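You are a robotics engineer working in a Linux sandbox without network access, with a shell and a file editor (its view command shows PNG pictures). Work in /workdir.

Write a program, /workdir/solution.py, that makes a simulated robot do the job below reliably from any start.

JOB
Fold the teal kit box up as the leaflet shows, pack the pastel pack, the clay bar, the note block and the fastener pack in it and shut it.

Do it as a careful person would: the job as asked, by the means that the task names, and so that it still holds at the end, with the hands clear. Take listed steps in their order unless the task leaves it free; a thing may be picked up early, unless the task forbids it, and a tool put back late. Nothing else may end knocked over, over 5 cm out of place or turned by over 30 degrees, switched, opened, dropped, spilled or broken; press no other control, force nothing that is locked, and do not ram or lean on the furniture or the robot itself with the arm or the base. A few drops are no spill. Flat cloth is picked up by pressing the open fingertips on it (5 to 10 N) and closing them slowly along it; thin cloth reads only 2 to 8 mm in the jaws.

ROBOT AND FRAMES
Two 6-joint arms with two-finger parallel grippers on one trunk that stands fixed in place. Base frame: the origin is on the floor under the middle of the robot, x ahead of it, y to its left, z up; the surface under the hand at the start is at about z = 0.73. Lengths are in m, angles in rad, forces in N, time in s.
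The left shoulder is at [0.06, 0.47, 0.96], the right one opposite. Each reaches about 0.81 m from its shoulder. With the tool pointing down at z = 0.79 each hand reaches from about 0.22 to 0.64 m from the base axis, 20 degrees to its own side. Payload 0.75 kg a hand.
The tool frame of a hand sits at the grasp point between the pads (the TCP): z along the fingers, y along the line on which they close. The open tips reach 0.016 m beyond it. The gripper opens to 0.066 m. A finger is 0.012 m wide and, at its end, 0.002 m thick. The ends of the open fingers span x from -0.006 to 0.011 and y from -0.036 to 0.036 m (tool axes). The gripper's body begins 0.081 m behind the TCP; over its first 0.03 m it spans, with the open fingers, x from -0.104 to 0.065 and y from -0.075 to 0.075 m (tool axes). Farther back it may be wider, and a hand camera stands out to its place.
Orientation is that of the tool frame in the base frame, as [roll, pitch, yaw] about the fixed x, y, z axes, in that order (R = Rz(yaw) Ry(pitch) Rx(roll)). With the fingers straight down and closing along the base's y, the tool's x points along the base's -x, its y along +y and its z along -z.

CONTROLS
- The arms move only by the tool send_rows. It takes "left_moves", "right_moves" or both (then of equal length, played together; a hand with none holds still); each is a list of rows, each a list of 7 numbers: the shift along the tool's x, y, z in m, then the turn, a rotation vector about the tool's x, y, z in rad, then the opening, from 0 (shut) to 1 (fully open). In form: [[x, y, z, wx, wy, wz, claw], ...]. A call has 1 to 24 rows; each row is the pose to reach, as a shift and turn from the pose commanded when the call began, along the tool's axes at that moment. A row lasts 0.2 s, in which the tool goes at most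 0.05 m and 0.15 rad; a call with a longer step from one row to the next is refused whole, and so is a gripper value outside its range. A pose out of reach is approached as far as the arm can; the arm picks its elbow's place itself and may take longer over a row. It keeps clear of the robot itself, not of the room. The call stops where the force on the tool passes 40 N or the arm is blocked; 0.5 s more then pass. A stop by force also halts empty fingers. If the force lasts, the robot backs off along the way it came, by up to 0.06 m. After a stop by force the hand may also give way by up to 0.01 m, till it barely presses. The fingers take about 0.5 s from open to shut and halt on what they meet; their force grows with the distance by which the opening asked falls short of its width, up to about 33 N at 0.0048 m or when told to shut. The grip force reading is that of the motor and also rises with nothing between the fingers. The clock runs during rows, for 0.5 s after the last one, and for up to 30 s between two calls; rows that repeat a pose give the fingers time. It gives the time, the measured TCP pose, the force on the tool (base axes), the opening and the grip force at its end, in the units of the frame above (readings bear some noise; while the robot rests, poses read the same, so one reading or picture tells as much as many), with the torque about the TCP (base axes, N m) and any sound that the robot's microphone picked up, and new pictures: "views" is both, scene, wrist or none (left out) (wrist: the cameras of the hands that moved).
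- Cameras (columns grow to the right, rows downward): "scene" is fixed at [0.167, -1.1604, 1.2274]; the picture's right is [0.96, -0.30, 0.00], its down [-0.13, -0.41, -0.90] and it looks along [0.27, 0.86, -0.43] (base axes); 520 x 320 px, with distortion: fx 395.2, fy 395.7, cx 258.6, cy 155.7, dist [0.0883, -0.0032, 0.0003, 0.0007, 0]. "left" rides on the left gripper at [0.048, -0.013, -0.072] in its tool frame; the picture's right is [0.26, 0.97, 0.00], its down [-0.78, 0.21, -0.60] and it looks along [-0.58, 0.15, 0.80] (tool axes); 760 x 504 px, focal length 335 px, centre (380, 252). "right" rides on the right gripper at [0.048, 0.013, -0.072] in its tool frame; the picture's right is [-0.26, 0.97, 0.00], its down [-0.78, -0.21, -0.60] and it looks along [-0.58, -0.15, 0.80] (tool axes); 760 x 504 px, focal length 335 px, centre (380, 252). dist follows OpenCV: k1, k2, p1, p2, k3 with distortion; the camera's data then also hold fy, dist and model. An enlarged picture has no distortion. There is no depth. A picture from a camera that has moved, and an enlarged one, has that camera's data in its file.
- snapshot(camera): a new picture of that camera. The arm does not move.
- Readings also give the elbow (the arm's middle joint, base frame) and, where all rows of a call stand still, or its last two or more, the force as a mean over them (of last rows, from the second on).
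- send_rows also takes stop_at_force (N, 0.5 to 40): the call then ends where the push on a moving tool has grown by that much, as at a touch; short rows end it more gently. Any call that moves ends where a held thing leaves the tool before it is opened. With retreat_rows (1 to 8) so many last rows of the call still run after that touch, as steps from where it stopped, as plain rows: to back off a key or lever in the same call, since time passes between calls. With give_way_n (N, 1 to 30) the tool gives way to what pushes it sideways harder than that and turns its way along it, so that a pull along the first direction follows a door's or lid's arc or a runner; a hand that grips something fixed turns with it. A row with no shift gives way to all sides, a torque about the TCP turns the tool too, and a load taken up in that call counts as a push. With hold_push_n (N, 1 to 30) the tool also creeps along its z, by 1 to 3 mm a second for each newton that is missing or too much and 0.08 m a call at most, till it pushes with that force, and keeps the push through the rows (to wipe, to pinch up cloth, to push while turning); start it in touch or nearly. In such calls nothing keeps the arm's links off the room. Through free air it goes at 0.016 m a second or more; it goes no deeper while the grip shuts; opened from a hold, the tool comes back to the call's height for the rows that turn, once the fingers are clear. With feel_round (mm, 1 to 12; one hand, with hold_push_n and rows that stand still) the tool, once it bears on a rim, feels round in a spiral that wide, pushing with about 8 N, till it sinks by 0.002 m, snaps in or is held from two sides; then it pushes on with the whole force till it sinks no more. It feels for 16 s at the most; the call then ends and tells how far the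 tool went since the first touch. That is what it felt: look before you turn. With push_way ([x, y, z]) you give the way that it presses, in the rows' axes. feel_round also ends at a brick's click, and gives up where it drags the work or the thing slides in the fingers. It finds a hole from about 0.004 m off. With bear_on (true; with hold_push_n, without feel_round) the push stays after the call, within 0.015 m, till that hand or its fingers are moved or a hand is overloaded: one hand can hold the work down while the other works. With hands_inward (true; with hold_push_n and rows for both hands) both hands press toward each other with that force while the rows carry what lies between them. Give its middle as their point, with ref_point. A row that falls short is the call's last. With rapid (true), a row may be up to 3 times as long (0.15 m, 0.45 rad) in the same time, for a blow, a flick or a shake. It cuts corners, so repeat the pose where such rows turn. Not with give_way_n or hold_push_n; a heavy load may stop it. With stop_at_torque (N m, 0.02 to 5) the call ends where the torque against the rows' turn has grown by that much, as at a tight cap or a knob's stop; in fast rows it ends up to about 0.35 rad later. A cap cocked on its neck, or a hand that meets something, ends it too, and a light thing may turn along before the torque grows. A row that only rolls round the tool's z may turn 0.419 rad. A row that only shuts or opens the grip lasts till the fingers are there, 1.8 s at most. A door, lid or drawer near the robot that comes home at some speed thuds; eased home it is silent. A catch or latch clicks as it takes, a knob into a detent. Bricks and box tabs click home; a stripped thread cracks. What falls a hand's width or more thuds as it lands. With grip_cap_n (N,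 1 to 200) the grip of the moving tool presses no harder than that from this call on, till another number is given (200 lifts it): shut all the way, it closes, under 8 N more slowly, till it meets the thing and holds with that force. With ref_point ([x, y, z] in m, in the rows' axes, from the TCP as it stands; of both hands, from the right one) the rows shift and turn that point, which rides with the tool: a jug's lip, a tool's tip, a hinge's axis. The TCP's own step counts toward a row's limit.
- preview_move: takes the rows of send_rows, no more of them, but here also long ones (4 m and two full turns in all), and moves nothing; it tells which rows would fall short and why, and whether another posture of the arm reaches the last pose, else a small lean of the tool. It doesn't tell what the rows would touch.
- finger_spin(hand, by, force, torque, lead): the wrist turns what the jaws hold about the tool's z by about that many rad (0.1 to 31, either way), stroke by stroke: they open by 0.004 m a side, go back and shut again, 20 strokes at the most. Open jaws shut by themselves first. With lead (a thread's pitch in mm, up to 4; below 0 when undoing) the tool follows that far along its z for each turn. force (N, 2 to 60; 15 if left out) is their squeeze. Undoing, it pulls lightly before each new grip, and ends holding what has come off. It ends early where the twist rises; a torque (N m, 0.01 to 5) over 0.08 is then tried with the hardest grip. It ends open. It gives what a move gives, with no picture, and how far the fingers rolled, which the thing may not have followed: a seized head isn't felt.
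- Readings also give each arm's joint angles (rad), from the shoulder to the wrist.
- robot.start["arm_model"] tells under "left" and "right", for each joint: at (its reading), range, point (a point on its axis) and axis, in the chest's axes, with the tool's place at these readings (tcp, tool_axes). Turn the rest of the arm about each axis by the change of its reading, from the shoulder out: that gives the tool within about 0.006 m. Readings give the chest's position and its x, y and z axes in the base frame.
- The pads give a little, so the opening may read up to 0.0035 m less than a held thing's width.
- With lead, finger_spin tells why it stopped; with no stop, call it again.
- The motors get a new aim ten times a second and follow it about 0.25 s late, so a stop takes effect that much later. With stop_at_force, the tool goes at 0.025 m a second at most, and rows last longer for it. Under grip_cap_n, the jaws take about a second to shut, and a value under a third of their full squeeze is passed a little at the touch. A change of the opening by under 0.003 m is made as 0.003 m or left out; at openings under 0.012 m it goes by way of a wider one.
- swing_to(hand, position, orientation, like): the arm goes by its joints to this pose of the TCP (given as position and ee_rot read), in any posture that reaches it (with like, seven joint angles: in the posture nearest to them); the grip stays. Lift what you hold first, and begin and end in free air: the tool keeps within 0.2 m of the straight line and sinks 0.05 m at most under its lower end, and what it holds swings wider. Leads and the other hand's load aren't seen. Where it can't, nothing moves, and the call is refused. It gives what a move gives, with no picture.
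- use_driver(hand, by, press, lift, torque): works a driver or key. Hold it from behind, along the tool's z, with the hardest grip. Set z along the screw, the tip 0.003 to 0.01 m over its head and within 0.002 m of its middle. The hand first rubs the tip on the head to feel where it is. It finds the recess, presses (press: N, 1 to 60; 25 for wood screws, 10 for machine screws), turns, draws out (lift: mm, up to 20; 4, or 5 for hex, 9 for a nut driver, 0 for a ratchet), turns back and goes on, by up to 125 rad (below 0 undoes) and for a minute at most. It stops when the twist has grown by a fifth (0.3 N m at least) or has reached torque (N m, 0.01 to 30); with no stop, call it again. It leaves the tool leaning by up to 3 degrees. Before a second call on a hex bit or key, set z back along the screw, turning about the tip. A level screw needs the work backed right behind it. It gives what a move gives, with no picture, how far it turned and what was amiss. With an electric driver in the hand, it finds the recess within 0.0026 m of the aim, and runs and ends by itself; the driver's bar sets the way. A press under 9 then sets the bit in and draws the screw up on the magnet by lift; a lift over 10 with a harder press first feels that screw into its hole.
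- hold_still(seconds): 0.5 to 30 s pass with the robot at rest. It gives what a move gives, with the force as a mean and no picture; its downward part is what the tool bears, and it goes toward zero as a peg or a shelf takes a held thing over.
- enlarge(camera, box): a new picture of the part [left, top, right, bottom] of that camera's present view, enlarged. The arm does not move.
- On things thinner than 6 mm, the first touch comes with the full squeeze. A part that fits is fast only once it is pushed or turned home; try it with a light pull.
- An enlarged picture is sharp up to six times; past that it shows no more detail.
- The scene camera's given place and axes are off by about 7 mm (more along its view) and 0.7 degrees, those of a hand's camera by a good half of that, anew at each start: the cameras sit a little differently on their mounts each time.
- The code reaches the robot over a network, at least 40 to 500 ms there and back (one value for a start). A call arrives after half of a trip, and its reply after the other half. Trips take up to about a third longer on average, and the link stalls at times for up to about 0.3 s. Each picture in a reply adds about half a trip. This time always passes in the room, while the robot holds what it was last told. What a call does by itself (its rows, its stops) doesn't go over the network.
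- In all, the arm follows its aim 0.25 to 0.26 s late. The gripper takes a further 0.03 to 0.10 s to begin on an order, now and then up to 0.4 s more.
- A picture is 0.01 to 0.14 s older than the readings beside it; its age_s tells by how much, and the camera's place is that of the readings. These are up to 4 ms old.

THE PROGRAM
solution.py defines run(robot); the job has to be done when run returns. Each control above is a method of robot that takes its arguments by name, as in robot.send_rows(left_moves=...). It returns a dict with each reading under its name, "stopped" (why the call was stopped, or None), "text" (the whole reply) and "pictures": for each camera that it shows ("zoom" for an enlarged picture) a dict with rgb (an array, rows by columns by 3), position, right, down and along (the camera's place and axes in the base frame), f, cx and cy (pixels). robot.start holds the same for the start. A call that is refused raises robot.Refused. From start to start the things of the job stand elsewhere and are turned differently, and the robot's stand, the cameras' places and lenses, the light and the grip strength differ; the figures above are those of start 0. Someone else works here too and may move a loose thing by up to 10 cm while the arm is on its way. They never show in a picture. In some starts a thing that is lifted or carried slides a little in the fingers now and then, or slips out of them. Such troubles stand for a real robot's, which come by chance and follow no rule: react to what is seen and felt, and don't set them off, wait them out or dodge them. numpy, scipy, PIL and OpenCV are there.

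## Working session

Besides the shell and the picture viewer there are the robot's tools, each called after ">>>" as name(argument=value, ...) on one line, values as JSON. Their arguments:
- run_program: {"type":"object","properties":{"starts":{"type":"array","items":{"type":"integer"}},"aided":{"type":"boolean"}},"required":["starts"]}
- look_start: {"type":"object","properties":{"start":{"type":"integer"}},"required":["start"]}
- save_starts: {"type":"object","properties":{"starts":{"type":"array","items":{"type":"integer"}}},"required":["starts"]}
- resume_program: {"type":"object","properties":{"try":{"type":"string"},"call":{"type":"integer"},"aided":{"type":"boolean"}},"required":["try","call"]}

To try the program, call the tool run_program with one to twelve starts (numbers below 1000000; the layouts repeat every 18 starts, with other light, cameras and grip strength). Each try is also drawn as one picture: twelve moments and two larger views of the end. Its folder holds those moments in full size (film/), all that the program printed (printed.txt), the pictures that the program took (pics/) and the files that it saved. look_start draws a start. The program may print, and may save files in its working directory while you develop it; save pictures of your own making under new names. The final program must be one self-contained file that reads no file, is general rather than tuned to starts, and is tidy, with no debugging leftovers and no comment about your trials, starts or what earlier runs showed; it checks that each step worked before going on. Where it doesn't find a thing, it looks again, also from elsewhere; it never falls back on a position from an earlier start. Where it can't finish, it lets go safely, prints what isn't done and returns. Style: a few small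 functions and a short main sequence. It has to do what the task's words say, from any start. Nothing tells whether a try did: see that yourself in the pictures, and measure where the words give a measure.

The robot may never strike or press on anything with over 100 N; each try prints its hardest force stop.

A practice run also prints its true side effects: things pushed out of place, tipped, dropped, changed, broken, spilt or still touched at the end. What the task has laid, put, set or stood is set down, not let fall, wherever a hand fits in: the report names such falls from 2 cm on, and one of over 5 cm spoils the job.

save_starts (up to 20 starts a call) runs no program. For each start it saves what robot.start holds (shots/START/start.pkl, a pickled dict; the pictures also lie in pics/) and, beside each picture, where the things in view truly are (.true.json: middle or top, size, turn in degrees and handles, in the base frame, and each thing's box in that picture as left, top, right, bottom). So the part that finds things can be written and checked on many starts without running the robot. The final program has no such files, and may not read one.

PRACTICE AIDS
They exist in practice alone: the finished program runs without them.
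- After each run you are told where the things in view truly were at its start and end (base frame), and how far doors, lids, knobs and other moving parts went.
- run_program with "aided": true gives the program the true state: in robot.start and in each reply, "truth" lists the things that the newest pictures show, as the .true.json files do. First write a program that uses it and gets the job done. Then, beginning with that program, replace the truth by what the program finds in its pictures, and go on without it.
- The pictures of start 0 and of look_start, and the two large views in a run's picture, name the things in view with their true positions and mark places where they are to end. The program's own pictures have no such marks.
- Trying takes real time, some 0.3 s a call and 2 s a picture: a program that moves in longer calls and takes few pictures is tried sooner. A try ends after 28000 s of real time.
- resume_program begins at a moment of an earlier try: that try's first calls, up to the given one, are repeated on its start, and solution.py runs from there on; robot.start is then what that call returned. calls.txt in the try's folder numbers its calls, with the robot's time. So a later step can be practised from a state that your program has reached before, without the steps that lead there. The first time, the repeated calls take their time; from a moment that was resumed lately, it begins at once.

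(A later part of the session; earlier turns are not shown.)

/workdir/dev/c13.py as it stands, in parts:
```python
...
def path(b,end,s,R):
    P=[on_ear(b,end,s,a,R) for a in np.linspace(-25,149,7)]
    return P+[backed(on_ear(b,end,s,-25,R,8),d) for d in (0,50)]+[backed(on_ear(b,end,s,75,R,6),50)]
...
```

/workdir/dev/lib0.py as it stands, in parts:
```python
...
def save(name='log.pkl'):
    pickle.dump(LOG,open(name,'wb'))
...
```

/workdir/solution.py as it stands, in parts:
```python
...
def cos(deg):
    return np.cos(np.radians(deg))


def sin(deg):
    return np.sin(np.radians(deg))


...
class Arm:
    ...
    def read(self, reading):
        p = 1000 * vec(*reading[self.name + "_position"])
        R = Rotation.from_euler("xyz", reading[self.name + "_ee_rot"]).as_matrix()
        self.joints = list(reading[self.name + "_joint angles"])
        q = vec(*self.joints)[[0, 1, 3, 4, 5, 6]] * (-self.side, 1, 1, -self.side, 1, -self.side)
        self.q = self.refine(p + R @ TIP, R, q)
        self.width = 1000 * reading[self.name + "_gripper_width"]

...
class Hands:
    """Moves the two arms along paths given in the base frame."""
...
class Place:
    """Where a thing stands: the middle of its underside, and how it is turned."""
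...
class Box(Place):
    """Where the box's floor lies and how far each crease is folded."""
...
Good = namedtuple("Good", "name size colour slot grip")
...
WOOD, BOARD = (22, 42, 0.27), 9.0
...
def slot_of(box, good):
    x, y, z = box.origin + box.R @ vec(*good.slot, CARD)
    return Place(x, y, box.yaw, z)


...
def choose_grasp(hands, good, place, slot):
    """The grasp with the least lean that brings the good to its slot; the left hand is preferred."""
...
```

```bash
cd /workdir && python3 - <<'E'
import glob, numpy as np
from PIL import Image, ImageDraw
rows=[]
for d,c in (('runs/081_start110',835),('runs/081_start117',848),('runs/082_start2000',737)):
    calls=[l.split() for l in open(d+'/calls.txt') if l.strip() and l.split()[0].isdigit()]
    names=[x[3] for x in calls]
    pics=[f for f in sorted(glob.glob(d+'/pics/*.png'), key=lambda f:int(f.split('/')[-1].split('_')[0])) if not f.split('/')[-1].startswith('000')]
    snaps=[i for i,n in enumerate(names) if n=='snapshot']
    k=sum(i<c-1 for i in snaps)
    sel=list(range(k-2,k+2))+[k+3]
    print(d,[ (snaps[j]+1,pics[j].split('/')[-1]) for j in sel])
    print(' '.join(f"{x[0]}:{x[1]}:{x[3][:5]}" for x in calls[c-10:c+8]))
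    rows.append([(pics[j],snaps[j]+1) for j in sel])
M=Image.new('RGB',(5*400,3*265))
for r,row in enumerate(rows):
    for i,(f,c) in enumerate(row):
        im=Image.open(f).convert('RGB').resize((400,265)); ImageDraw.Draw(im).text((5,5),f"{f.split('/')[1]} call {c}",fill=(255,0,0)); M.paste(im,(i*400,r*265))
M.save('mslip.png')
E
```

```text
runs/081_start110 [(822, '869_left.png'), (829, '876_scene.png'), (844, '891_right.png'), (847, '894_right.png'), (849, '896_left.png')]
826:1624.3:send_ 827:1625.5:send_ 828:1626.8:send_ 829:1627.1:snaps 830:1628.4:send_ 831:1629.5:send_ 832:1630.5:send_ 833:1631.7:send_ 834:1632.7:send_ 835:1633.8:swing 836:1634.8:swing 837:1636.3:send_ 838:1639.5:send_ 839:1640.6:swing 840:1641.5:swing 841:1645.0:send_ 842:1647.6:send_ 843:1648.7:send_
runs/081_start117 [(841, '883_left.png'), (843, '885_left.png'), (858, '900_right.png'), (861, '903_right.png'), (865, '907_right.png')]
839:1423.4:send_ 840:1424.5:send_ 841:1424.6:snaps 842:1426.3:send_ 843:1426.4:snaps 844:1427.6:send_ 845:1428.6:send_ 846:1432.2:send_ 847:1434.4:send_ 848:1435.2:swing 849:1436.0:swing 850:1437.3:send_ 851:1440.3:send_ 852:1441.1:swing 853:1441.9:swing 854:1447.2:send_ 855:1448.8:send_ 856:1451.3:send_
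runs/082_start2000 [(724, '766_left.png'), (731, '773_scene.png'), (746, '788_right.png'), (749, '791_right.png'), (751, '793_left.png')]
728:1350.6:send_ 729:1351.7:send_ 730:1352.8:send_ 731:1353.0:snaps 732:1354.1:send_ 733:1355.2:send_ 734:1356.1:send_ 735:1357.1:send_ 736:1358.0:send_ 737:1358.9:swing 738:1359.8:swing 739:1361.3:send_ 740:1364.4:send_ 741:1365.2:swing 742:1366.1:swing 743:1369.4:send_ 744:1371.9:send_ 745:1373.0:send_
```

View /workdir/mslip.png

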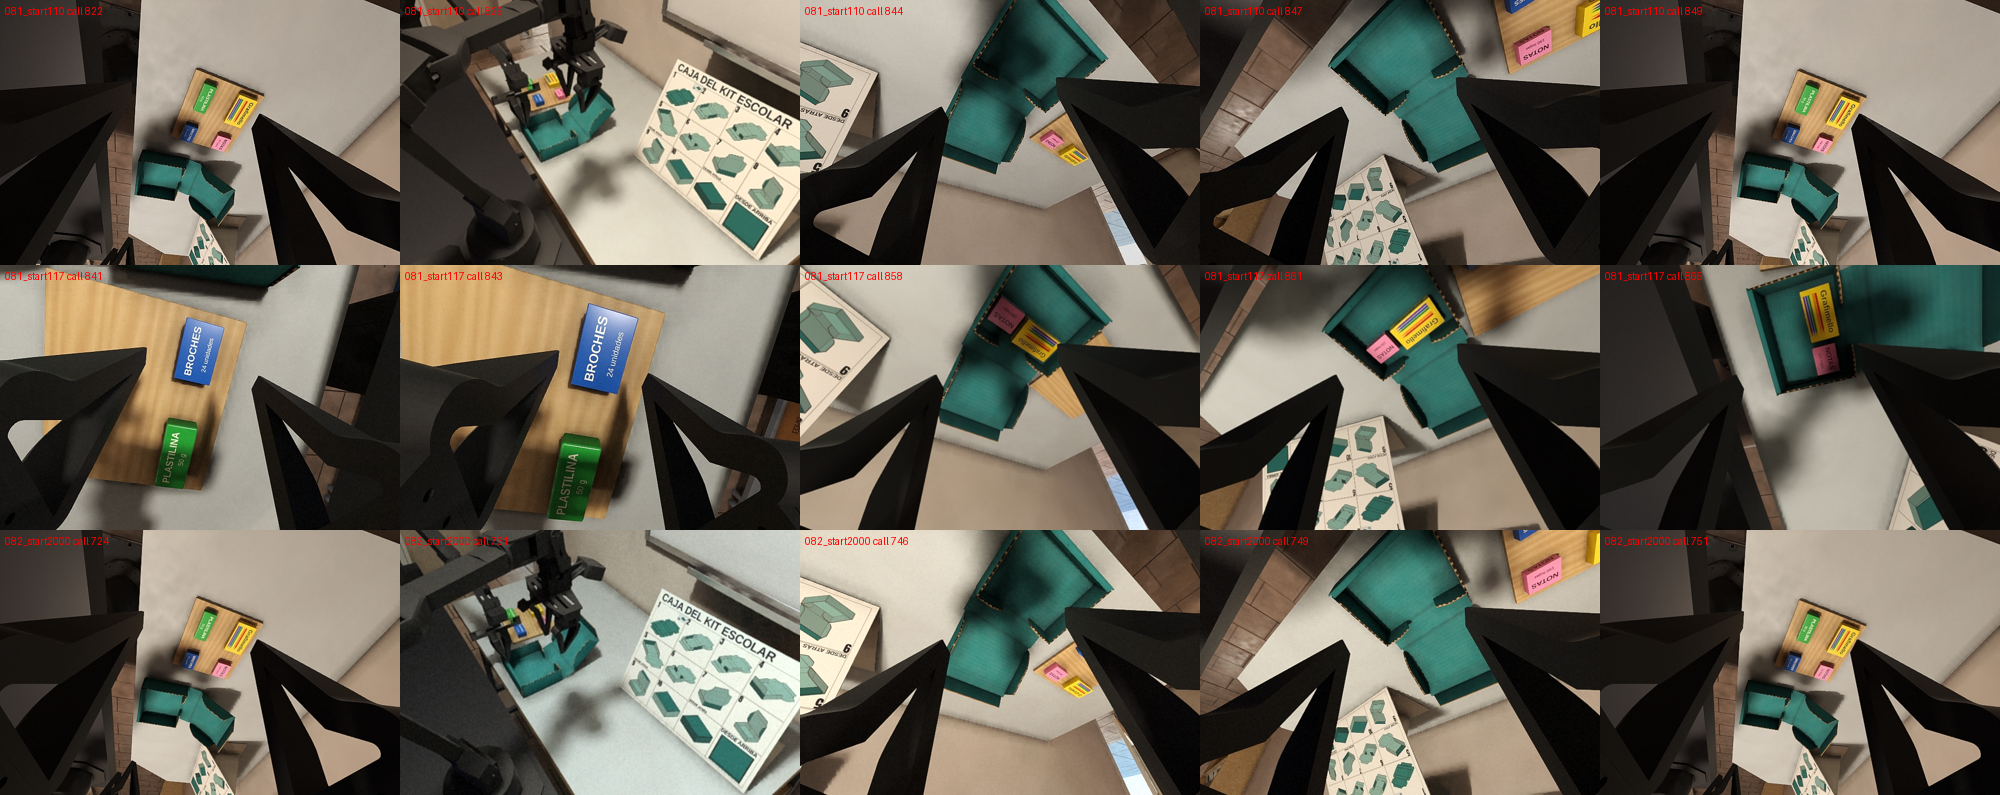

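```bash
cd /workdir && python3 - <<'E'
import glob, numpy as np
from PIL import Image, ImageDraw
d,c='runs/081_start117',848
calls=[l.split() for l in open(d+'/calls.txt') if l.strip() and l.split()[0].isdigit()]
names=[x[3] for x in calls]
pics=[f for f in sorted(glob.glob(d+'/pics/*.png'), key=lambda f:int(f.split('/')[-1].split('_')[0])) if not f.split('/')[-1].startswith('000')]
snaps=[i for i,n in enumerate(names) if n=='snapshot']
k=sum(i<c-1 for i in snaps)
sel=list(range(k+2,k+17))
M=Image.new('RGB',(5*400,3*265))
for i,j in enumerate(sel):
    im=Image.open(pics[j]).convert('RGB').resize((400,265)); ImageDraw.Draw(im).text((5,5),f"call {snaps[j]+1} {pics[j].split('_')[-1]}",fill=(255,0,0)); M.paste(im,((i%5)*400,(i//5)*265))
M.save('mslip2.png')
E
md5sum solution.py; grep -n -E "open\(|import os|pickle|truth|DEBUG" solution.py
```

```text
5d5edb1acee637cdef23033eb1cbe1bf  solution.py
```

View /workdir/mslip2.png

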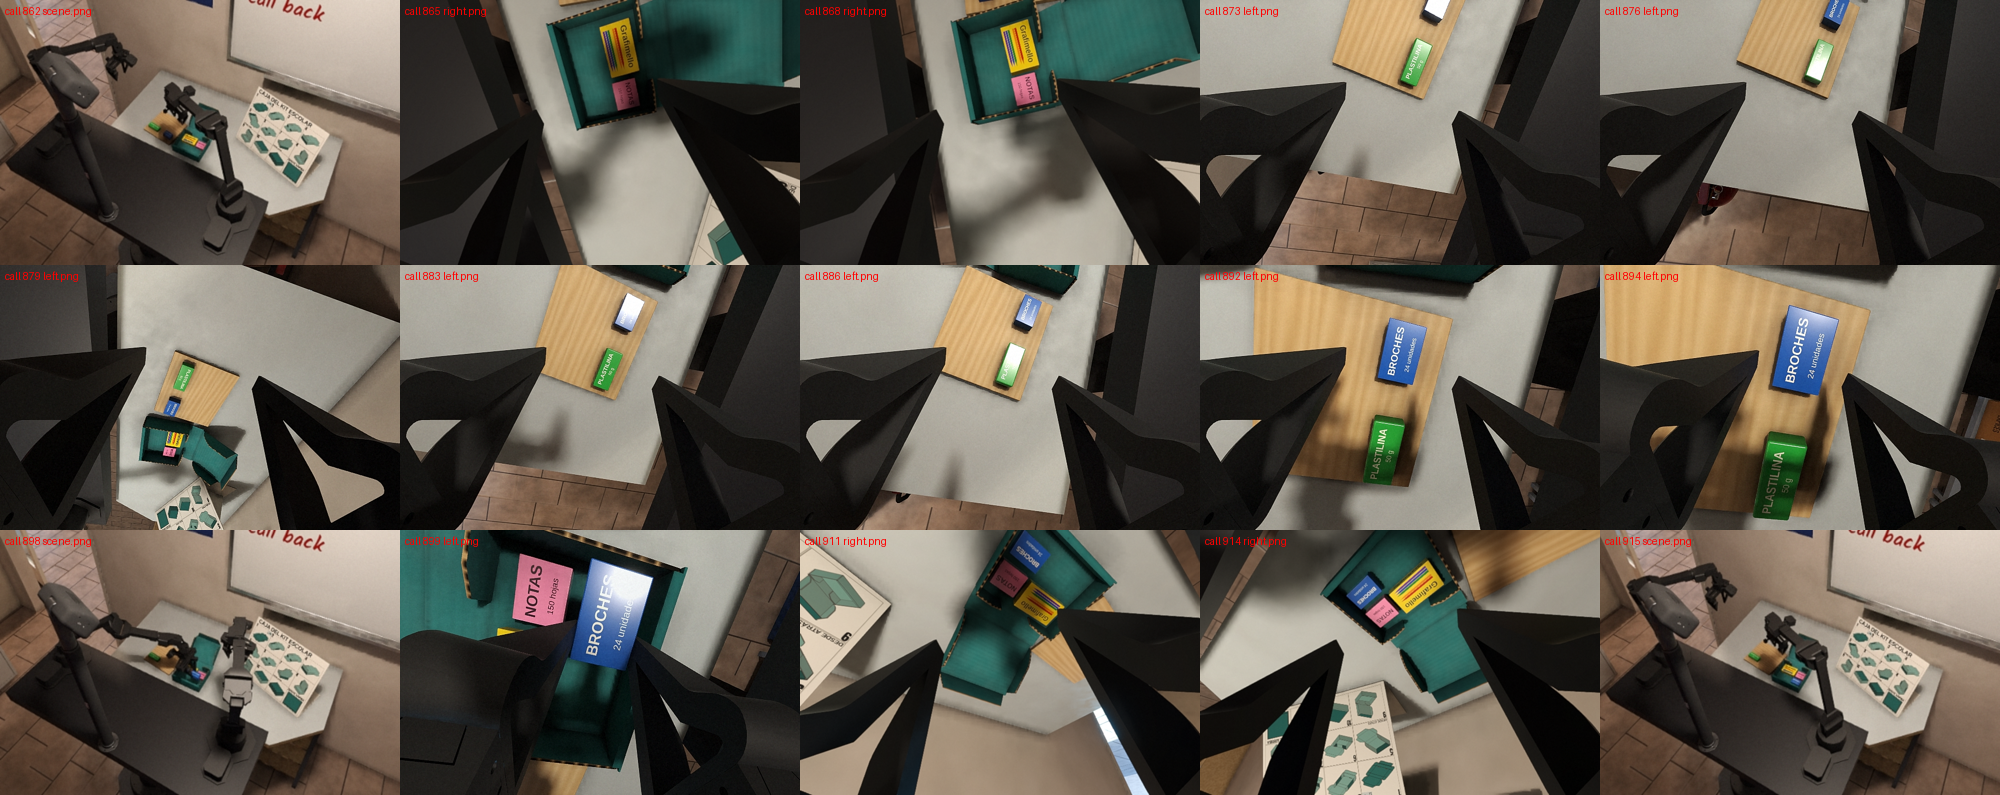

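```bash
cd /workdir && cat final.sh; grep -n "GOODS = " -A5 src/*.py; ls dev; cat > /tmp/lean.py <<'E'
import sys, numpy as np, types
sys.path.insert(0,'/workdir')
import solution as S
start={'left_position':[0.3362,0.1088,1.02],'left_ee_rot':[3.124,-0.012,3.136],'left_joint angles':[0.918,0.351,0,1.225,0,1.588,0.913],'left_gripper_width':0.066,
'right_position':[0.3716,-0.19,1.0286],'right_ee_rot':[-3.129,-0.014,-3.135],'right_joint angles':[0.731,0.218,0,1.393,0.002,1.55,0.724],'right_gripper_width':0.066}
h=S.Hands(types.SimpleNamespace(start=start))
G={g.name:g for g in S.GOODS}
def flank(lean,top=10):
    c,s=S.cos(lean),S.sin(lean)
    d=(top+4.9*s)/(c-0.347*s)
    return d*s+(4.9+0.347*d)*c
for name,other in (('note block','pastel pack'),('fastener pack','clay bar')):
  for grip in (10,5,0):
    g=G[name]._replace(grip=grip)
    out=[]
    for bx,by,yaw in ((325,-103,-2),(335,-109,-4),(343,-112,0),(333,-125,-3),(333,-140,-3)):
        box=S.Box(bx,by,yaw); slot=S.slot_of(box,g)
        place=S.Place(420 if name[0]=='n' else 330,65,0,739)
        try: gr=S.choose_grasp(h,g,place,slot)
        except S.Failed: out.append('none'); continue
        lean=np.degrees(np.arccos(-gr.R[2,2]))
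        o=G[other]
        out.append(f"{gr.arm.name[0]}{lean:.0f} clr {o.slot[1]-o.size[1]/2-(g.slot[1]+grip+flank(lean,o.size[2]-7)):.1f}")
    print(name,grip,out)
E
python3 /tmp/lean.py
```

```text
#!/bin/bash
# builds the tidy solution.py from src/
cd /workdir; cat src/*.py | grep -v -E "DEBUG|REP\(" > solution.py; python3 -m py_compile solution.py
src/47_goods.py:7:GOODS = (Good("note block", (38, 46, 17), (305, 372, 0.17), (28, -44), 10),
src/47_goods.py-8-         Good("pastel pack", (46, 78, 17), (42, 68, 0.45), (30, 28), -22),
src/47_goods.py-9-         Good("fastener pack", (32, 50, 18), (205, 240, 0.28), (-21, -41), 10),
src/47_goods.py-10-         Good("clay bar", (30, 70, 18), (95, 142, 0.3), (-21, 30), -16))
src/47_goods.py-11-WOOD, BOARD = (22, 42, 0.27), 9.0
src/47_goods.py-12-
an1.py
an10.py
an11.py
an12.py
an13.py
an14.py
an2.py
an3.py
an4.py
an5.py
an6.py
an7.py
an8.py
an9.py
c1.py
c10.py
c11.py
c12.py
c13.py
c14.py
c15.py
c16.py
c17.py
c18.py
c19.py
c2.py
c3.py
c4.py
c5.py
c6.py
c7.py
c8.py
c9.py
calstat.py
clear.py
col.py
crop.py
debug.py
dry.py
e1.py
e10.py
e11.py
e12.py
e13.py
e14.py
e15.py
e16.py
e17.py
e18.py
e19.py
e2.py
e20.py
e21.py
e22.py
e23.py
e24.py
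e25.py
e26.py
e27.py
e28.py
e29.py
e3.py
e30.py
e31.py
e32.py
e4.py
e40.py
e41.py
e5.py
e50.py
e51.py
e52.py
e53.py
e53a.py
e6.py
e7.py
e8.py
e9.py
easel.py
ed.py
fits.pkl
full.py
goods.py
h.py
kin.py
lib.py
lib0.py
model.py
mont.py
refit.py
series.py
sweep.py
sweep2.py
top.py
top2.py
vis.py
note block 10 ['l30 clr 4.4', 'l36 clr 0.5', 'l36 clr 0.5', 'r24 clr 7.3', 'r24 clr 7.3']
note block 5 ['l32 clr 8.2', 'r22 clr 13.1', 'r22 clr 13.1', 'r22 clr 13.1', 'r22 clr 13.1']
note block 0 ['r20 clr 18.9', 'r20 clr 18.9', 'r20 clr 18.9', 'r20 clr 18.9', 'r20 clr 18.9']
fastener pack 10 ['l20 clr 11.1', 'l24 clr 9.3', 'r12 clr 13.9', 'r12 clr 13.9', 'r12 clr 13.9']
fastener pack 5 ['l22 clr 15.2', 'l24 clr 14.3', 'r12 clr 18.9', 'r12 clr 18.9', 'r12 clr 18.9']
fastener pack 0 ['l22 clr 20.2', 'r12 clr 23.9', 'r12 clr 23.9', 'r12 clr 23.9', 'r12 clr 23.9']
```

```bash
cd /workdir && python3 - <<'E'
p='src/47_goods.py'
s=open(p).read()
a=s.index('GOODS = (Good("note block"'); b=s.index('WOOD, BOARD')
s=s[:a]+'''GOODS = (Good("pastel pack", (46, 78, 17), (42, 68, 0.45), (30, 29), -23),
         Good("clay bar", (30, 70, 18), (95, 142, 0.3), (-21, 30), -16),
         Good("note block", (38, 46, 17), (305, 372, 0.17), (28, -44), 8),
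         Good("fastener pack", (32, 50, 18), (205, 240, 0.28), (-21, -41), 10))
'''+s[b:]
open(p,'w').write(s)
E
./final.sh && diff solution.py old/solution_081.py; python3 /tmp/lean.py | head -3
```

```text
795,798c795,798
< GOODS = (Good("pastel pack", (46, 78, 17), (42, 68, 0.45), (30, 29), -23),
<          Good("clay bar", (30, 70, 18), (95, 142, 0.3), (-21, 30), -16),
<          Good("note block", (38, 46, 17), (305, 372, 0.17), (28, -44), 8),
<          Good("fastener pack", (32, 50, 18), (205, 240, 0.28), (-21, -41), 10))
---
> GOODS = (Good("note block", (38, 46, 17), (305, 372, 0.17), (28, -44), 10),
>          Good("pastel pack", (46, 78, 17), (42, 68, 0.45), (30, 28), -22),
>          Good("fastener pack", (32, 50, 18), (205, 240, 0.28), (-21, -41), 10),
>          Good("clay bar", (30, 70, 18), (95, 142, 0.3), (-21, 30), -16))
note block 10 ['l30 clr 5.4', 'l36 clr 1.5', 'l36 clr 1.5', 'r24 clr 8.3', 'r24 clr 8.3']
note block 5 ['l32 clr 9.2', 'r22 clr 14.1', 'r22 clr 14.1', 'r22 clr 14.1', 'r22 clr 14.1']
note block 0 ['r20 clr 19.9', 'r20 clr 19.9', 'r20 clr 19.9', 'r20 clr 19.9', 'r20 clr 19.9']
```

>>> run_program(starts=[3006,3007,3008,3009,3010,3011,3012,3013,3014,3015,3016,3017], aided=false)

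```text
start 3006: the program ran to its end; ended at 1775 s after 914 calls; force stops 0; side effects: none; picture: runs/083_start3006/film.png
truly, at the start (base frame, m): teal kit box middle [0.286, -0.163, 0.731], turned -79.0 degrees; pastel pack middle [0.393, 0.124, 0.747], turned -90.0 degrees; teal kit box inside top [0.288, -0.163, 0.733], turned -79.0 degrees; clay bar middle [0.303, 0.124, 0.748], turned -90.0 degrees; note block middle [0.394, 0.021, 0.747], turned -90.0 degrees; fastener pack middle [0.304, 0.021, 0.748], turned -90.0 degrees; teal kit box right back ear middle [0.392, -0.248, 0.731], turned to 0.0 degrees (shut 90.0, open 0.0); teal kit box right lid wing middle [0.475, -0.222, 0.731], turned to 0.0 degrees (shut 90.0, open 0.0); school goods board middle [0.349, 0.079, 0.734], turned -90.0 degrees; teal kit box right side middle [0.306, -0.265, 0.731], turned to 0.0 degrees (shut 90.0, open 0.0); teal kit box lid middle [0.455, -0.131, 0.731], turned to -0.0 degrees (shut 90.0, open 0.0); teal kit box back wall middle [0.373, -0.147, 0.731], turned to -0.0 degrees (shut 90.0, open 0.0); teal kit box left back ear middle [0.353, -0.046, 0.731], turned to 0.0 degrees (shut 90.0, open 0.0); teal kit box lid flap middle [0.532, -0.116, 0.731], turned to 0.0 degrees (shut 90.0, open 0.0); kit box leaflet middle [0.545, -0.585, 0.863], turned -86.0 degrees; teal kit box left side middle [0.267, -0.062, 0.731], turned to 0.0 degrees (shut 90.0, open 0.0)
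truly, at the end (base frame, m): teal kit box middle [0.335, -0.117, 0.731], turned -90.0 degrees; pastel pack middle [0.367, -0.088, 0.741], turned -90.0 degrees; teal kit box inside top [0.336, -0.117, 0.733], turned -90.0 degrees; clay bar middle [0.315, -0.087, 0.742], turned -89.0 degrees; note block middle [0.359, -0.159, 0.741], turned -91.0 degrees; fastener pack middle [0.314, -0.148, 0.75], turned -90.0 degrees; teal kit box right side middle [0.335, -0.199, 0.753], turned to 90.2 degrees (shut 90.0, open 0.0); teal kit box right lid wing middle [0.34, -0.194, 0.756], turned to 91.2 degrees (shut 90.0, open 0.0); teal kit box right back ear middle [0.398, -0.174, 0.753], turned to 89.4 degrees (shut 90.0, open 0.0); teal kit box wall top middle [0.271, -0.117, 0.774], turned to 91.7 degrees (shut 90.0, open 0.0); teal kit box lid middle [0.342, -0.117, 0.772], turned to 95.1 degrees (shut 90.0, open 0.0); school goods board middle [0.349, 0.08, 0.734], turned -89.0 degrees; teal kit box inner wall middle [0.275, -0.117, 0.753], turned to 87.3 degrees (shut 90.0, open 0.0); teal kit box lid flap middle [0.279, -0.117, 0.752], turned to 84.4 degrees (shut 90.0, open 0.0); teal kit box front wall middle [0.268, -0.117, 0.753], turned to 89.3 degrees (shut 90.0, open 0.0); kit box leaflet middle [0.545, -0.585, 0.863], turned -86.0 degrees
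truly, parts that move: teal kit box right back ear turns from 90 (shut) to 0 (open) degrees: 0 at the start, -25.9 to 148.8 on the way, 89.4 at the end; teal kit box right lid wing turns from 90 (shut) to 0 (open) degrees: 0 at the start, -0.9 to 153.4 on the way, 91.2 at the end; teal kit box right side turns from 90 (shut) to 0 (open) degrees: 0 at the start, 0 to 145.2 on the way, 90.2 at the end; teal kit box lid turns from 90 (shut) to 0 (open) degrees: -0 at the start, -0.3 to 95.1 on the way, 95.1 at the end; teal kit box back wall turns from 90 (shut) to 0 (open) degrees: -0 at the start, -1.9 to 90.6 on the way, 87.2 at the end; teal kit box left back ear turns from 90 (shut) to 0 (open) degrees: 0 at the start, -34.5 to 157 on the way, 89.4 at the end; teal kit box lid flap turns from 90 (shut) to 0 (open) degrees: 0 at the start, -21.6 to 123.5 on the way, 84.4 at the end; teal kit box left side turns from 90 (shut) to 0 (open) degrees: 0 at the start, 0 to 148 on the way, 89.6 at the end

start 3007: the program ran to its end; ended at 2029 s after 1022 calls; force stops 2, the hardest at 46 N; side effects: none; picture: runs/083_start3007/film.png
truly, at the start (base frame, m): teal kit box middle [0.364, -0.257, 0.731], turned -78.0 degrees; pastel pack middle [0.427, 0.095, 0.747], turned -85.0 degrees; teal kit box inside top [0.366, -0.256, 0.733], turned -78.0 degrees; clay bar middle [0.338, 0.087, 0.748], turned -85.0 degrees; note block middle [0.437, -0.007, 0.747], turned -85.0 degrees; fastener pack middle [0.347, -0.016, 0.748], turned -85.0 degrees; school goods board middle [0.387, 0.046, 0.734], turned -85.0 degrees; teal kit box right back ear middle [0.471, -0.339, 0.731], turned to 0.0 degrees (shut 90.0, open 0.0); teal kit box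 right side middle [0.386, -0.358, 0.731], turned to 0.0 degrees (shut 90.0, open 0.0); teal kit box right lid wing middle [0.554, -0.312, 0.731], turned to 0.0 degrees (shut 90.0, open 0.0); teal kit box back wall middle [0.451, -0.239, 0.731], turned to -0.0 degrees (shut 90.0, open 0.0); teal kit box lid middle [0.532, -0.222, 0.731], turned to -0.0 degrees (shut 90.0, open 0.0); teal kit box left back ear middle [0.429, -0.138, 0.731], turned to 0.0 degrees (shut 90.0, open 0.0); teal kit box left side middle [0.343, -0.156, 0.731], turned to 0.0 degrees (shut 90.0, open 0.0); teal kit box right front ear middle [0.297, -0.376, 0.731], turned to -0.0 degrees (shut 90.0, open 0.0); teal kit box left front ear middle [0.255, -0.175, 0.731], turned to -0.0 degrees (shut 90.0, open 0.0)
truly, at the end (base frame, m): teal kit box middle [0.325, -0.146, 0.731], turned -91.0 degrees; pastel pack middle [0.355, -0.12, 0.741], turned -92.0 degrees; teal kit box inside top [0.327, -0.146, 0.733], turned -91.0 degrees; clay bar middle [0.306, -0.117, 0.742], turned -91.0 degrees; note block middle [0.35, -0.188, 0.741], turned -90.0 degrees; fastener pack middle [0.303, -0.185, 0.742], turned -90.0 degrees; teal kit box right lid wing middle [0.329, -0.222, 0.756], turned to 91.7 degrees (shut 90.0, open 0.0); teal kit box right side middle [0.324, -0.227, 0.753], turned to 91.0 degrees (shut 90.0, open 0.0); teal kit box right back ear middle [0.388, -0.203, 0.752], turned to 89.4 degrees (shut 90.0, open 0.0); teal kit box wall top middle [0.262, -0.145, 0.774], turned to 91.2 degrees (shut 90.0, open 0.0); teal kit box lid middle [0.332, -0.146, 0.772], turned to 94.9 degrees (shut 90.0, open 0.0); teal kit box inner wall middle [0.266, -0.145, 0.753], turned to 87.9 degrees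 (shut 90.0, open 0.0); teal kit box lid flap middle [0.27, -0.145, 0.753], turned to 84.6 degrees (shut 90.0, open 0.0); teal kit box front wall middle [0.258, -0.145, 0.753], turned to 89.3 degrees (shut 90.0, open 0.0); teal kit box back wall middle [0.393, -0.146, 0.753], turned to 87.2 degrees (shut 90.0, open 0.0); school goods board middle [0.387, 0.048, 0.734], turned -85.0 degrees
truly, parts that move: teal kit box right back ear turns from 90 (shut) to 0 (open) degrees: 0 at the start, -45.4 to 148.7 on the way, 89.4 at the end; teal kit box right side turns from 90 (shut) to 0 (open) degrees: 0 at the start, 0 to 150.6 on the way, 91 at the end; teal kit box right lid wing turns from 90 (shut) to 0 (open) degrees: 0 at the start, -1.7 to 153.5 on the way, 91.7 at the end; teal kit box back wall turns from 90 (shut) to 0 (open) degrees: -0 at the start, -1.7 to 90.6 on the way, 87.2 at the end; teal kit box lid turns from 90 (shut) to 0 (open) degrees: -0 at the start, -0.3 to 94.9 on the way, 94.9 at the end; teal kit box left back ear turns from 90 (shut) to 0 (open) degrees: 0 at the start, -20.9 to 159.7 on the way, 89.6 at the end; teal kit box left side turns from 90 (shut) to 0 (open) degrees: 0 at the start, 0 to 143.4 on the way, 90 at the end; teal kit box right front ear turns from 90 (shut) to 0 (open) degrees: -0 at the start, -45.4 to 148.6 on the way, 89.5 at the end

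start 3008: the program ran to its end; ended at 1614 s after 961 calls; force stops 0; side effects: none; picture: runs/083_start3008/film.png
truly, at the start (base frame, m): teal kit box middle [0.412, -0.139, 0.731], turned -105.0 degrees; pastel pack middle [0.473, 0.178, 0.747], turned -97.0 degrees; teal kit box inside top [0.414, -0.139, 0.733], turned -105.0 degrees; clay bar middle [0.384, 0.188, 0.748], turned -97.0 degrees; note block middle [0.461, 0.075, 0.747], turned -97.0 degrees; fastener pack middle [0.371, 0.086, 0.748], turned -97.0 degrees; teal kit box front wall middle [0.327, -0.116, 0.731], turned to -0.0 degrees (shut 90.0, open 0.0); teal kit box wall top middle [0.303, -0.109, 0.731], turned to -0.0 degrees (shut 90.0, open 0.0); teal kit box inner wall middle [0.279, -0.103, 0.731], turned to 0.0 degrees (shut 90.0, open 0.0); teal kit box right front ear middle [0.298, -0.215, 0.731], turned to -0.0 degrees (shut 90.0, open 0.0); teal kit box left front ear middle [0.351, -0.016, 0.731], turned to -0.0 degrees (shut 90.0, open 0.0); teal kit box right side middle [0.385, -0.238, 0.731], turned to 0.0 degrees (shut 90.0, open 0.0); teal kit box left side middle [0.438, -0.039, 0.731], turned to 0.0 degrees (shut 90.0, open 0.0); teal kit box back wall middle [0.497, -0.161, 0.731], turned to -0.0 degrees (shut 90.0, open 0.0); school goods board middle [0.423, 0.138, 0.734], turned -97.0 degrees; teal kit box right back ear middle [0.47, -0.261, 0.731], turned to 0.0 degrees (shut 90.0, open 0.0)
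truly, at the end (base frame, m): teal kit box middle [0.324, -0.108, 0.731], turned -91.0 degrees; pastel pack middle [0.354, -0.078, 0.741], turned -91.0 degrees; teal kit box inside top [0.325, -0.108, 0.733], turned -91.0 degrees; clay bar middle [0.301, -0.074, 0.742], turned -91.0 degrees; note block middle [0.352, -0.151, 0.741], turned -90.0 degrees; fastener pack middle [0.301, -0.149, 0.742], turned -91.0 degrees; teal kit box right lid wing middle [0.327, -0.184, 0.758], turned to 92.1 degrees (shut 90.0, open 0.0); teal kit box right side middle [0.323, -0.189, 0.753], turned to 91.5 degrees (shut 90.0, open 0.0); school goods board middle [0.423, 0.138, 0.734], turned -97.0 degrees; teal kit box right back ear middle [0.386, -0.165, 0.752], turned to 89.4 degrees (shut 90.0, open 0.0); teal kit box wall top middle [0.26, -0.107, 0.775], turned to 89.5 degrees (shut 90.0, open 0.0); teal kit box lid middle [0.331, -0.108, 0.774], turned to 93.2 degrees (shut 90.0, open 0.0); teal kit box lid flap middle [0.268, -0.107, 0.757], turned to 86.3 degrees (shut 90.0, open 0.0); teal kit box inner wall middle [0.264, -0.107, 0.753], turned to 89.5 degrees (shut 90.0, open 0.0); teal kit box front wall middle [0.257, -0.107, 0.753], turned to 89.3 degrees (shut 90.0, open 0.0); teal kit box back wall middle [0.391, -0.109, 0.753], turned to 87.1 degrees (shut 90.0, open 0.0)
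truly, parts that move: teal kit box front wall turns from 90 (shut) to 0 (open) degrees: -0 at the start, -0.1 to 90.7 on the way, 89.3 at the end; teal kit box wall top turns from 90 (shut) to 0 (open) degrees: -0 at the start, -0 to 93.7 on the way, 89.5 at the end; teal kit box inner wall turns from 90 (shut) to 0 (open) degrees: 0 at the start, 0 to 110.9 on the way, 89.5 at the end; teal kit box right front ear turns from 90 (shut) to 0 (open) degrees: -0 at the start, -31.9 to 148.5 on the way, 89.6 at the end; teal kit box left front ear turns from 90 (shut) to 0 (open) degrees: -0 at the start, -47.1 to 147.3 on the way, 89.5 at the end; teal kit box right side turns from 90 (shut) to 0 (open) degrees: 0 at the start, -0.1 to 147.6 on the way, 91.5 at the end; teal kit box left side turns from 90 (shut) to 0 (open) degrees: 0 at the start, 0 to 151.1 on the way, 90 at the end; teal kit box back wall turns from 90 (shut) to 0 (open) degrees: -0 at the start, -1.8 to 90.6 on the way, 87.1 at the end

start 3009: the program ran to its end; ended at 668 s after 449 calls; force stops 1, the hardest at 40 N; side effects: none; picture: runs/083_start3009/film.png
truly, at the start (base frame, m): teal kit box middle [0.324, -0.123, 0.731], turned -85.0 degrees; pastel pack middle [0.394, 0.191, 0.747], turned -97.0 degrees; teal kit box inside top [0.326, -0.123, 0.733], turned -85.0 degrees; clay bar middle [0.305, 0.203, 0.748], turned -97.0 degrees; note block middle [0.381, 0.089, 0.747], turned -97.0 degrees; fastener pack middle [0.292, 0.101, 0.748], turned -97.0 degrees; teal kit box back wall middle [0.412, -0.115, 0.731], turned to -0.0 degrees (shut 90.0, open 0.0); teal kit box left side middle [0.314, -0.021, 0.731], turned to 0.0 degrees (shut 90.0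, open 0.0); teal kit box front wall middle [0.236, -0.132, 0.731], turned to -0.0 degrees (shut 90.0, open 0.0); teal kit box left back ear middle [0.402, -0.013, 0.731], turned to 0.0 degrees (shut 90.0, open 0.0); teal kit box right side middle [0.334, -0.226, 0.731], turned to 0.0 degrees (shut 90.0, open 0.0); teal kit box wall top middle [0.212, -0.134, 0.731], turned to -0.0 degrees (shut 90.0, open 0.0); teal kit box left front ear middle [0.224, -0.03, 0.731], turned to -0.0 degrees (shut 90.0, open 0.0); teal kit box right back ear middle [0.421, -0.217, 0.731], turned to 0.0 degrees (shut 90.0, open 0.0); school goods board middle [0.344, 0.152, 0.734], turned -97.0 degrees; teal kit box inner wall middle [0.187, -0.137, 0.731], turned to 0.0 degrees (shut 90.0, open 0.0)
truly, at the end (base frame, m): teal kit box middle [0.242, -0.136, 0.732], turned -92.0 degrees; pastel pack middle [0.394, 0.191, 0.747], turned -97.0 degrees; teal kit box inside top [0.243, -0.136, 0.733], turned -92.0 degrees; clay bar middle [0.305, 0.203, 0.748], turned -97.0 degrees; note block middle [0.381, 0.089, 0.747], turned -97.0 degrees; fastener pack middle [0.292, 0.101, 0.748], turned -97.0 degrees; teal kit box right front ear middle [0.15, -0.225, 0.752], turned to -17.6 degrees (shut 90.0, open 0.0); teal kit box right side middle [0.239, -0.219, 0.753], turned to 86.1 degrees (shut 90.0, open 0.0); teal kit box front wall middle [0.153, -0.134, 0.732], turned to -0.0 degrees (shut 90.0, open 0.0); teal kit box left front ear middle [0.154, -0.047, 0.752], turned to -4.6 degrees (shut 90.0, open 0.0); teal kit box right back ear middle [0.327, -0.225, 0.753], turned to -7.6 degrees (shut 90.0, open 0.0); teal kit box left side middle [0.244, -0.052, 0.753], turned to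 82.0 degrees (shut 90.0, open 0.0); school goods board middle [0.344, 0.152, 0.734], turned -97.0 degrees; teal kit box back wall middle [0.33, -0.139, 0.731], turned to 0.0 degrees (shut 90.0, open 0.0); teal kit box left back ear middle [0.332, -0.052, 0.752], turned to -5.2 degrees (shut 90.0, open 0.0); teal kit box right lid wing middle [0.413, -0.234, 0.732], turned to 0.2 degrees (shut 90.0, open 0.0)
truly, parts that move: teal kit box back wall turns from 90 (shut) to 0 (open) degrees: -0 at the start, -0.6 to 0.3 on the way, 0 at the end; teal kit box left side turns from 90 (shut) to 0 (open) degrees: 0 at the start, 0 to 143.5 on the way, 82 at the end; teal kit box front wall turns from 90 (shut) to 0 (open) degrees: -0 at the start, -0.1 to 0.8 on the way, -0 at the end; teal kit box left back ear turns from 90 (shut) to 0 (open) degrees: 0 at the start, -18.3 to 0.3 on the way, -5.2 at the end; teal kit box right side turns from 90 (shut) to 0 (open) degrees: 0 at the start, 0 to 148 on the way, 86.1 at the end; teal kit box wall top turns from 90 (shut) to 0 (open) degrees: -0 at the start, -0 to -0 on the way, -0 at the end; teal kit box left front ear turns from 90 (shut) to 0 (open) degrees: -0 at the start, -17.6 to 0.2 on the way, -4.6 at the end; teal kit box right back ear turns from 90 (shut) to 0 (open) degrees: 0 at the start, -34.6 to 0.1 on the way, -7.6 at the end
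Stopped: the box is not seen well enough. Not done: fold up the left side; turn in the left front ear; turn in the right front ear; crease the front wall; raise the front wall; lock the front wall; turn in the left back ear; turn in the right back ear; crease the back wall; raise the back wall; fold the right wing; fold the left wing; fold the flap; press the front wall home; pack the pastel pack; pack the clay bar; pack the note block; pack the fastener pack; shut the lid.

start 3010: the program ran to its end; ended at 1953 s after 926 calls; force stops 0; side effects: none; picture: runs/083_start3010/film.png
truly, at the start (base frame, m): teal kit box middle [0.377, -0.14, 0.731], turned -104.0 degrees; pastel pack middle [0.462, 0.193, 0.747], turned -80.0 degrees; teal kit box inside top [0.378, -0.141, 0.733], turned -104.0 degrees; clay bar middle [0.373, 0.178, 0.748], turned -80.0 degrees; note block middle [0.479, 0.092, 0.747], turned -80.0 degrees; fastener pack middle [0.39, 0.077, 0.748], turned -80.0 degrees; school goods board middle [0.425, 0.142, 0.734], turned -80.0 degrees; teal kit box wall top middle [0.267, -0.113, 0.731], turned to -0.0 degrees (shut 90.0, open 0.0); teal kit box inner wall middle [0.243, -0.107, 0.731], turned to -0.0 degrees (shut 90.0, open 0.0); teal kit box front wall middle [0.291, -0.119, 0.731], turned to -0.0 degrees (shut 90.0, open 0.0); teal kit box left front ear middle [0.314, -0.019, 0.731], turned to -0.0 degrees (shut 90.0, open 0.0); teal kit box right front ear middle [0.264, -0.219, 0.731], turned to -0.0 degrees (shut 90.0, open 0.0); teal kit box left side middle [0.401, -0.04, 0.731], turned to 0.0 degrees (shut 90.0, open 0.0); teal kit box right side middle [0.352, -0.24, 0.731], turned to 0.0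 degrees (shut 90.0, open 0.0); teal kit box back wall middle [0.462, -0.161, 0.731], turned to -0.0 degrees (shut 90.0, open 0.0); teal kit box left back ear middle [0.486, -0.061, 0.731], turned to 0.0 degrees (shut 90.0, open 0.0)
truly, at the end (base frame, m): teal kit box middle [0.321, -0.113, 0.731], turned -91.0 degrees; pastel pack middle [0.352, -0.082, 0.741], turned -90.0 degrees; teal kit box inside top [0.323, -0.113, 0.733], turned -91.0 degrees; clay bar middle [0.301, -0.084, 0.742], turned -91.0 degrees; note block middle [0.354, -0.159, 0.741], turned -90.0 degrees; fastener pack middle [0.307, -0.153, 0.742], turned -90.0 degrees; teal kit box right lid wing middle [0.324, -0.19, 0.759], turned to 91.7 degrees (shut 90.0, open 0.0); teal kit box right side middle [0.32, -0.194, 0.753], turned to 90.3 degrees (shut 90.0, open 0.0); school goods board middle [0.425, 0.142, 0.734], turned -80.0 degrees; teal kit box right back ear middle [0.384, -0.171, 0.753], turned to 89.4 degrees (shut 90.0, open 0.0); teal kit box lid middle [0.328, -0.113, 0.775], turned to 92.9 degrees (shut 90.0, open 0.0); teal kit box wall top middle [0.257, -0.112, 0.775], turned to 87.2 degrees (shut 90.0, open 0.0); teal kit box lid flap middle [0.266, -0.112, 0.758], turned to 86.5 degrees (shut 90.0, open 0.0); teal kit box inner wall middle [0.261, -0.112, 0.754], turned to 91.9 degrees (shut 90.0, open 0.0); teal kit box front wall middle [0.254, -0.112, 0.753], turned to 89.3 degrees (shut 90.0, open 0.0); teal kit box back wall middle [0.389, -0.114, 0.753], turned to 87.0 degrees (shut 90.0, open 0.0)
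truly, parts that move: teal kit box wall top turns from 90 (shut) to 0 (open) degrees: -0 at the start, -0 to 92.2 on the way, 87.2 at the end; teal kit box inner wall turns from 90 (shut) to 0 (open) degrees: -0 at the start, -0 to 111.2 on the way, 91.9 at the end; teal kit box front wall turns from 90 (shut) to 0 (open) degrees: -0 at the start, -0.1 to 90.6 on the way, 89.3 at the end; teal kit box left front ear turns from 90 (shut) to 0 (open) degrees: -0 at the start, -44.5 to 148.5 on the way, 89.5 at the end; teal kit box right front ear turns from 90 (shut) to 0 (open) degrees: -0 at the start, -36.6 to 148.5 on the way, 89.6 at the end; teal kit box left side turns from 90 (shut) to 0 (open) degrees: 0 at the start, 0 to 150.4 on the way, 89.3 at the end; teal kit box right side turns from 90 (shut) to 0 (open) degrees: 0 at the start, -0.1 to 148.3 on the way, 90.3 at the end; teal kit box back wall turns from 90 (shut) to 0 (open) degrees: -0 at the start, -3.4 to 90.7 on the way, 87 at the end

start 3011: the program ran to its end; ended at 1793 s after 908 calls; force stops 0; side effects: none; picture: runs/083_start3011/film.png
truly, at the start (base frame, m): teal kit box middle [0.37, -0.206, 0.731], turned -65.0 degrees; pastel pack middle [0.467, 0.152, 0.747], turned -90.0 degrees; teal kit box inside top [0.372, -0.205, 0.733], turned -65.0 degrees; clay bar middle [0.377, 0.152, 0.748], turned -90.0 degrees; note block middle [0.468, 0.049, 0.747], turned -90.0 degrees; fastener pack middle [0.378, 0.049, 0.748], turned -90.0 degrees; school goods board middle [0.423, 0.107, 0.734], turned -90.0 degrees; teal kit box front wall middle [0.29, -0.244, 0.731], turned to -0.0 degrees (shut 90.0, open 0.0); teal kit box left back ear middle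 [0.406, -0.076, 0.731], turned to 0.0 degrees (shut 90.0, open 0.0); teal kit box wall top middle [0.268, -0.254, 0.731], turned to -0.0 degrees (shut 90.0, open 0.0); teal kit box back wall middle [0.45, -0.168, 0.731], turned to -0.0 degrees (shut 90.0, open 0.0); teal kit box right side middle [0.414, -0.299, 0.731], turned to 0.0 degrees (shut 90.0, open 0.0); teal kit box left side middle [0.326, -0.113, 0.731], turned to 0.0 degrees (shut 90.0, open 0.0); teal kit box left lid wing middle [0.488, -0.048, 0.731], turned to 0.0 degrees (shut 90.0, open 0.0); teal kit box inner wall middle [0.246, -0.265, 0.731], turned to -0.0 degrees (shut 90.0, open 0.0); teal kit box right front ear middle [0.333, -0.338, 0.731], turned to -0.0 degrees (shut 90.0, open 0.0)
truly, at the end (base frame, m): teal kit box middle [0.326, -0.107, 0.731], turned -94.0 degrees; pastel pack middle [0.358, -0.082, 0.741], turned -94.0 degrees; teal kit box inside top [0.327, -0.107, 0.733], turned -94.0 degrees; clay bar middle [0.306, -0.073, 0.742], turned -94.0 degrees; note block middle [0.35, -0.155, 0.741], turned -94.0 degrees; fastener pack middle [0.302, -0.148, 0.742], turned -93.0 degrees; teal kit box right lid wing middle [0.325, -0.183, 0.758], turned to 92.3 degrees (shut 90.0, open 0.0); teal kit box right side middle [0.32, -0.188, 0.753], turned to 91.5 degrees (shut 90.0, open 0.0); teal kit box right back ear middle [0.385, -0.168, 0.752], turned to 89.4 degrees (shut 90.0, open 0.0); school goods board middle [0.423, 0.109, 0.734], turned -89.0 degrees; teal kit box lid middle [0.333, -0.107, 0.774], turned to 93.0 degrees (shut 90.0, open 0.0); teal kit box wall top middle [0.262, -0.102, 0.774], turned to 91.3 degrees (shut 90.0, open 0.0); teal kit box lid flap middle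 [0.27, -0.103, 0.757], turned to 86.4 degrees (shut 90.0, open 0.0); teal kit box inner wall middle [0.266, -0.103, 0.753], turned to 87.7 degrees (shut 90.0, open 0.0); teal kit box front wall middle [0.259, -0.102, 0.753], turned to 89.3 degrees (shut 90.0, open 0.0); teal kit box back wall middle [0.393, -0.112, 0.753], turned to 87.1 degrees (shut 90.0, open 0.0)
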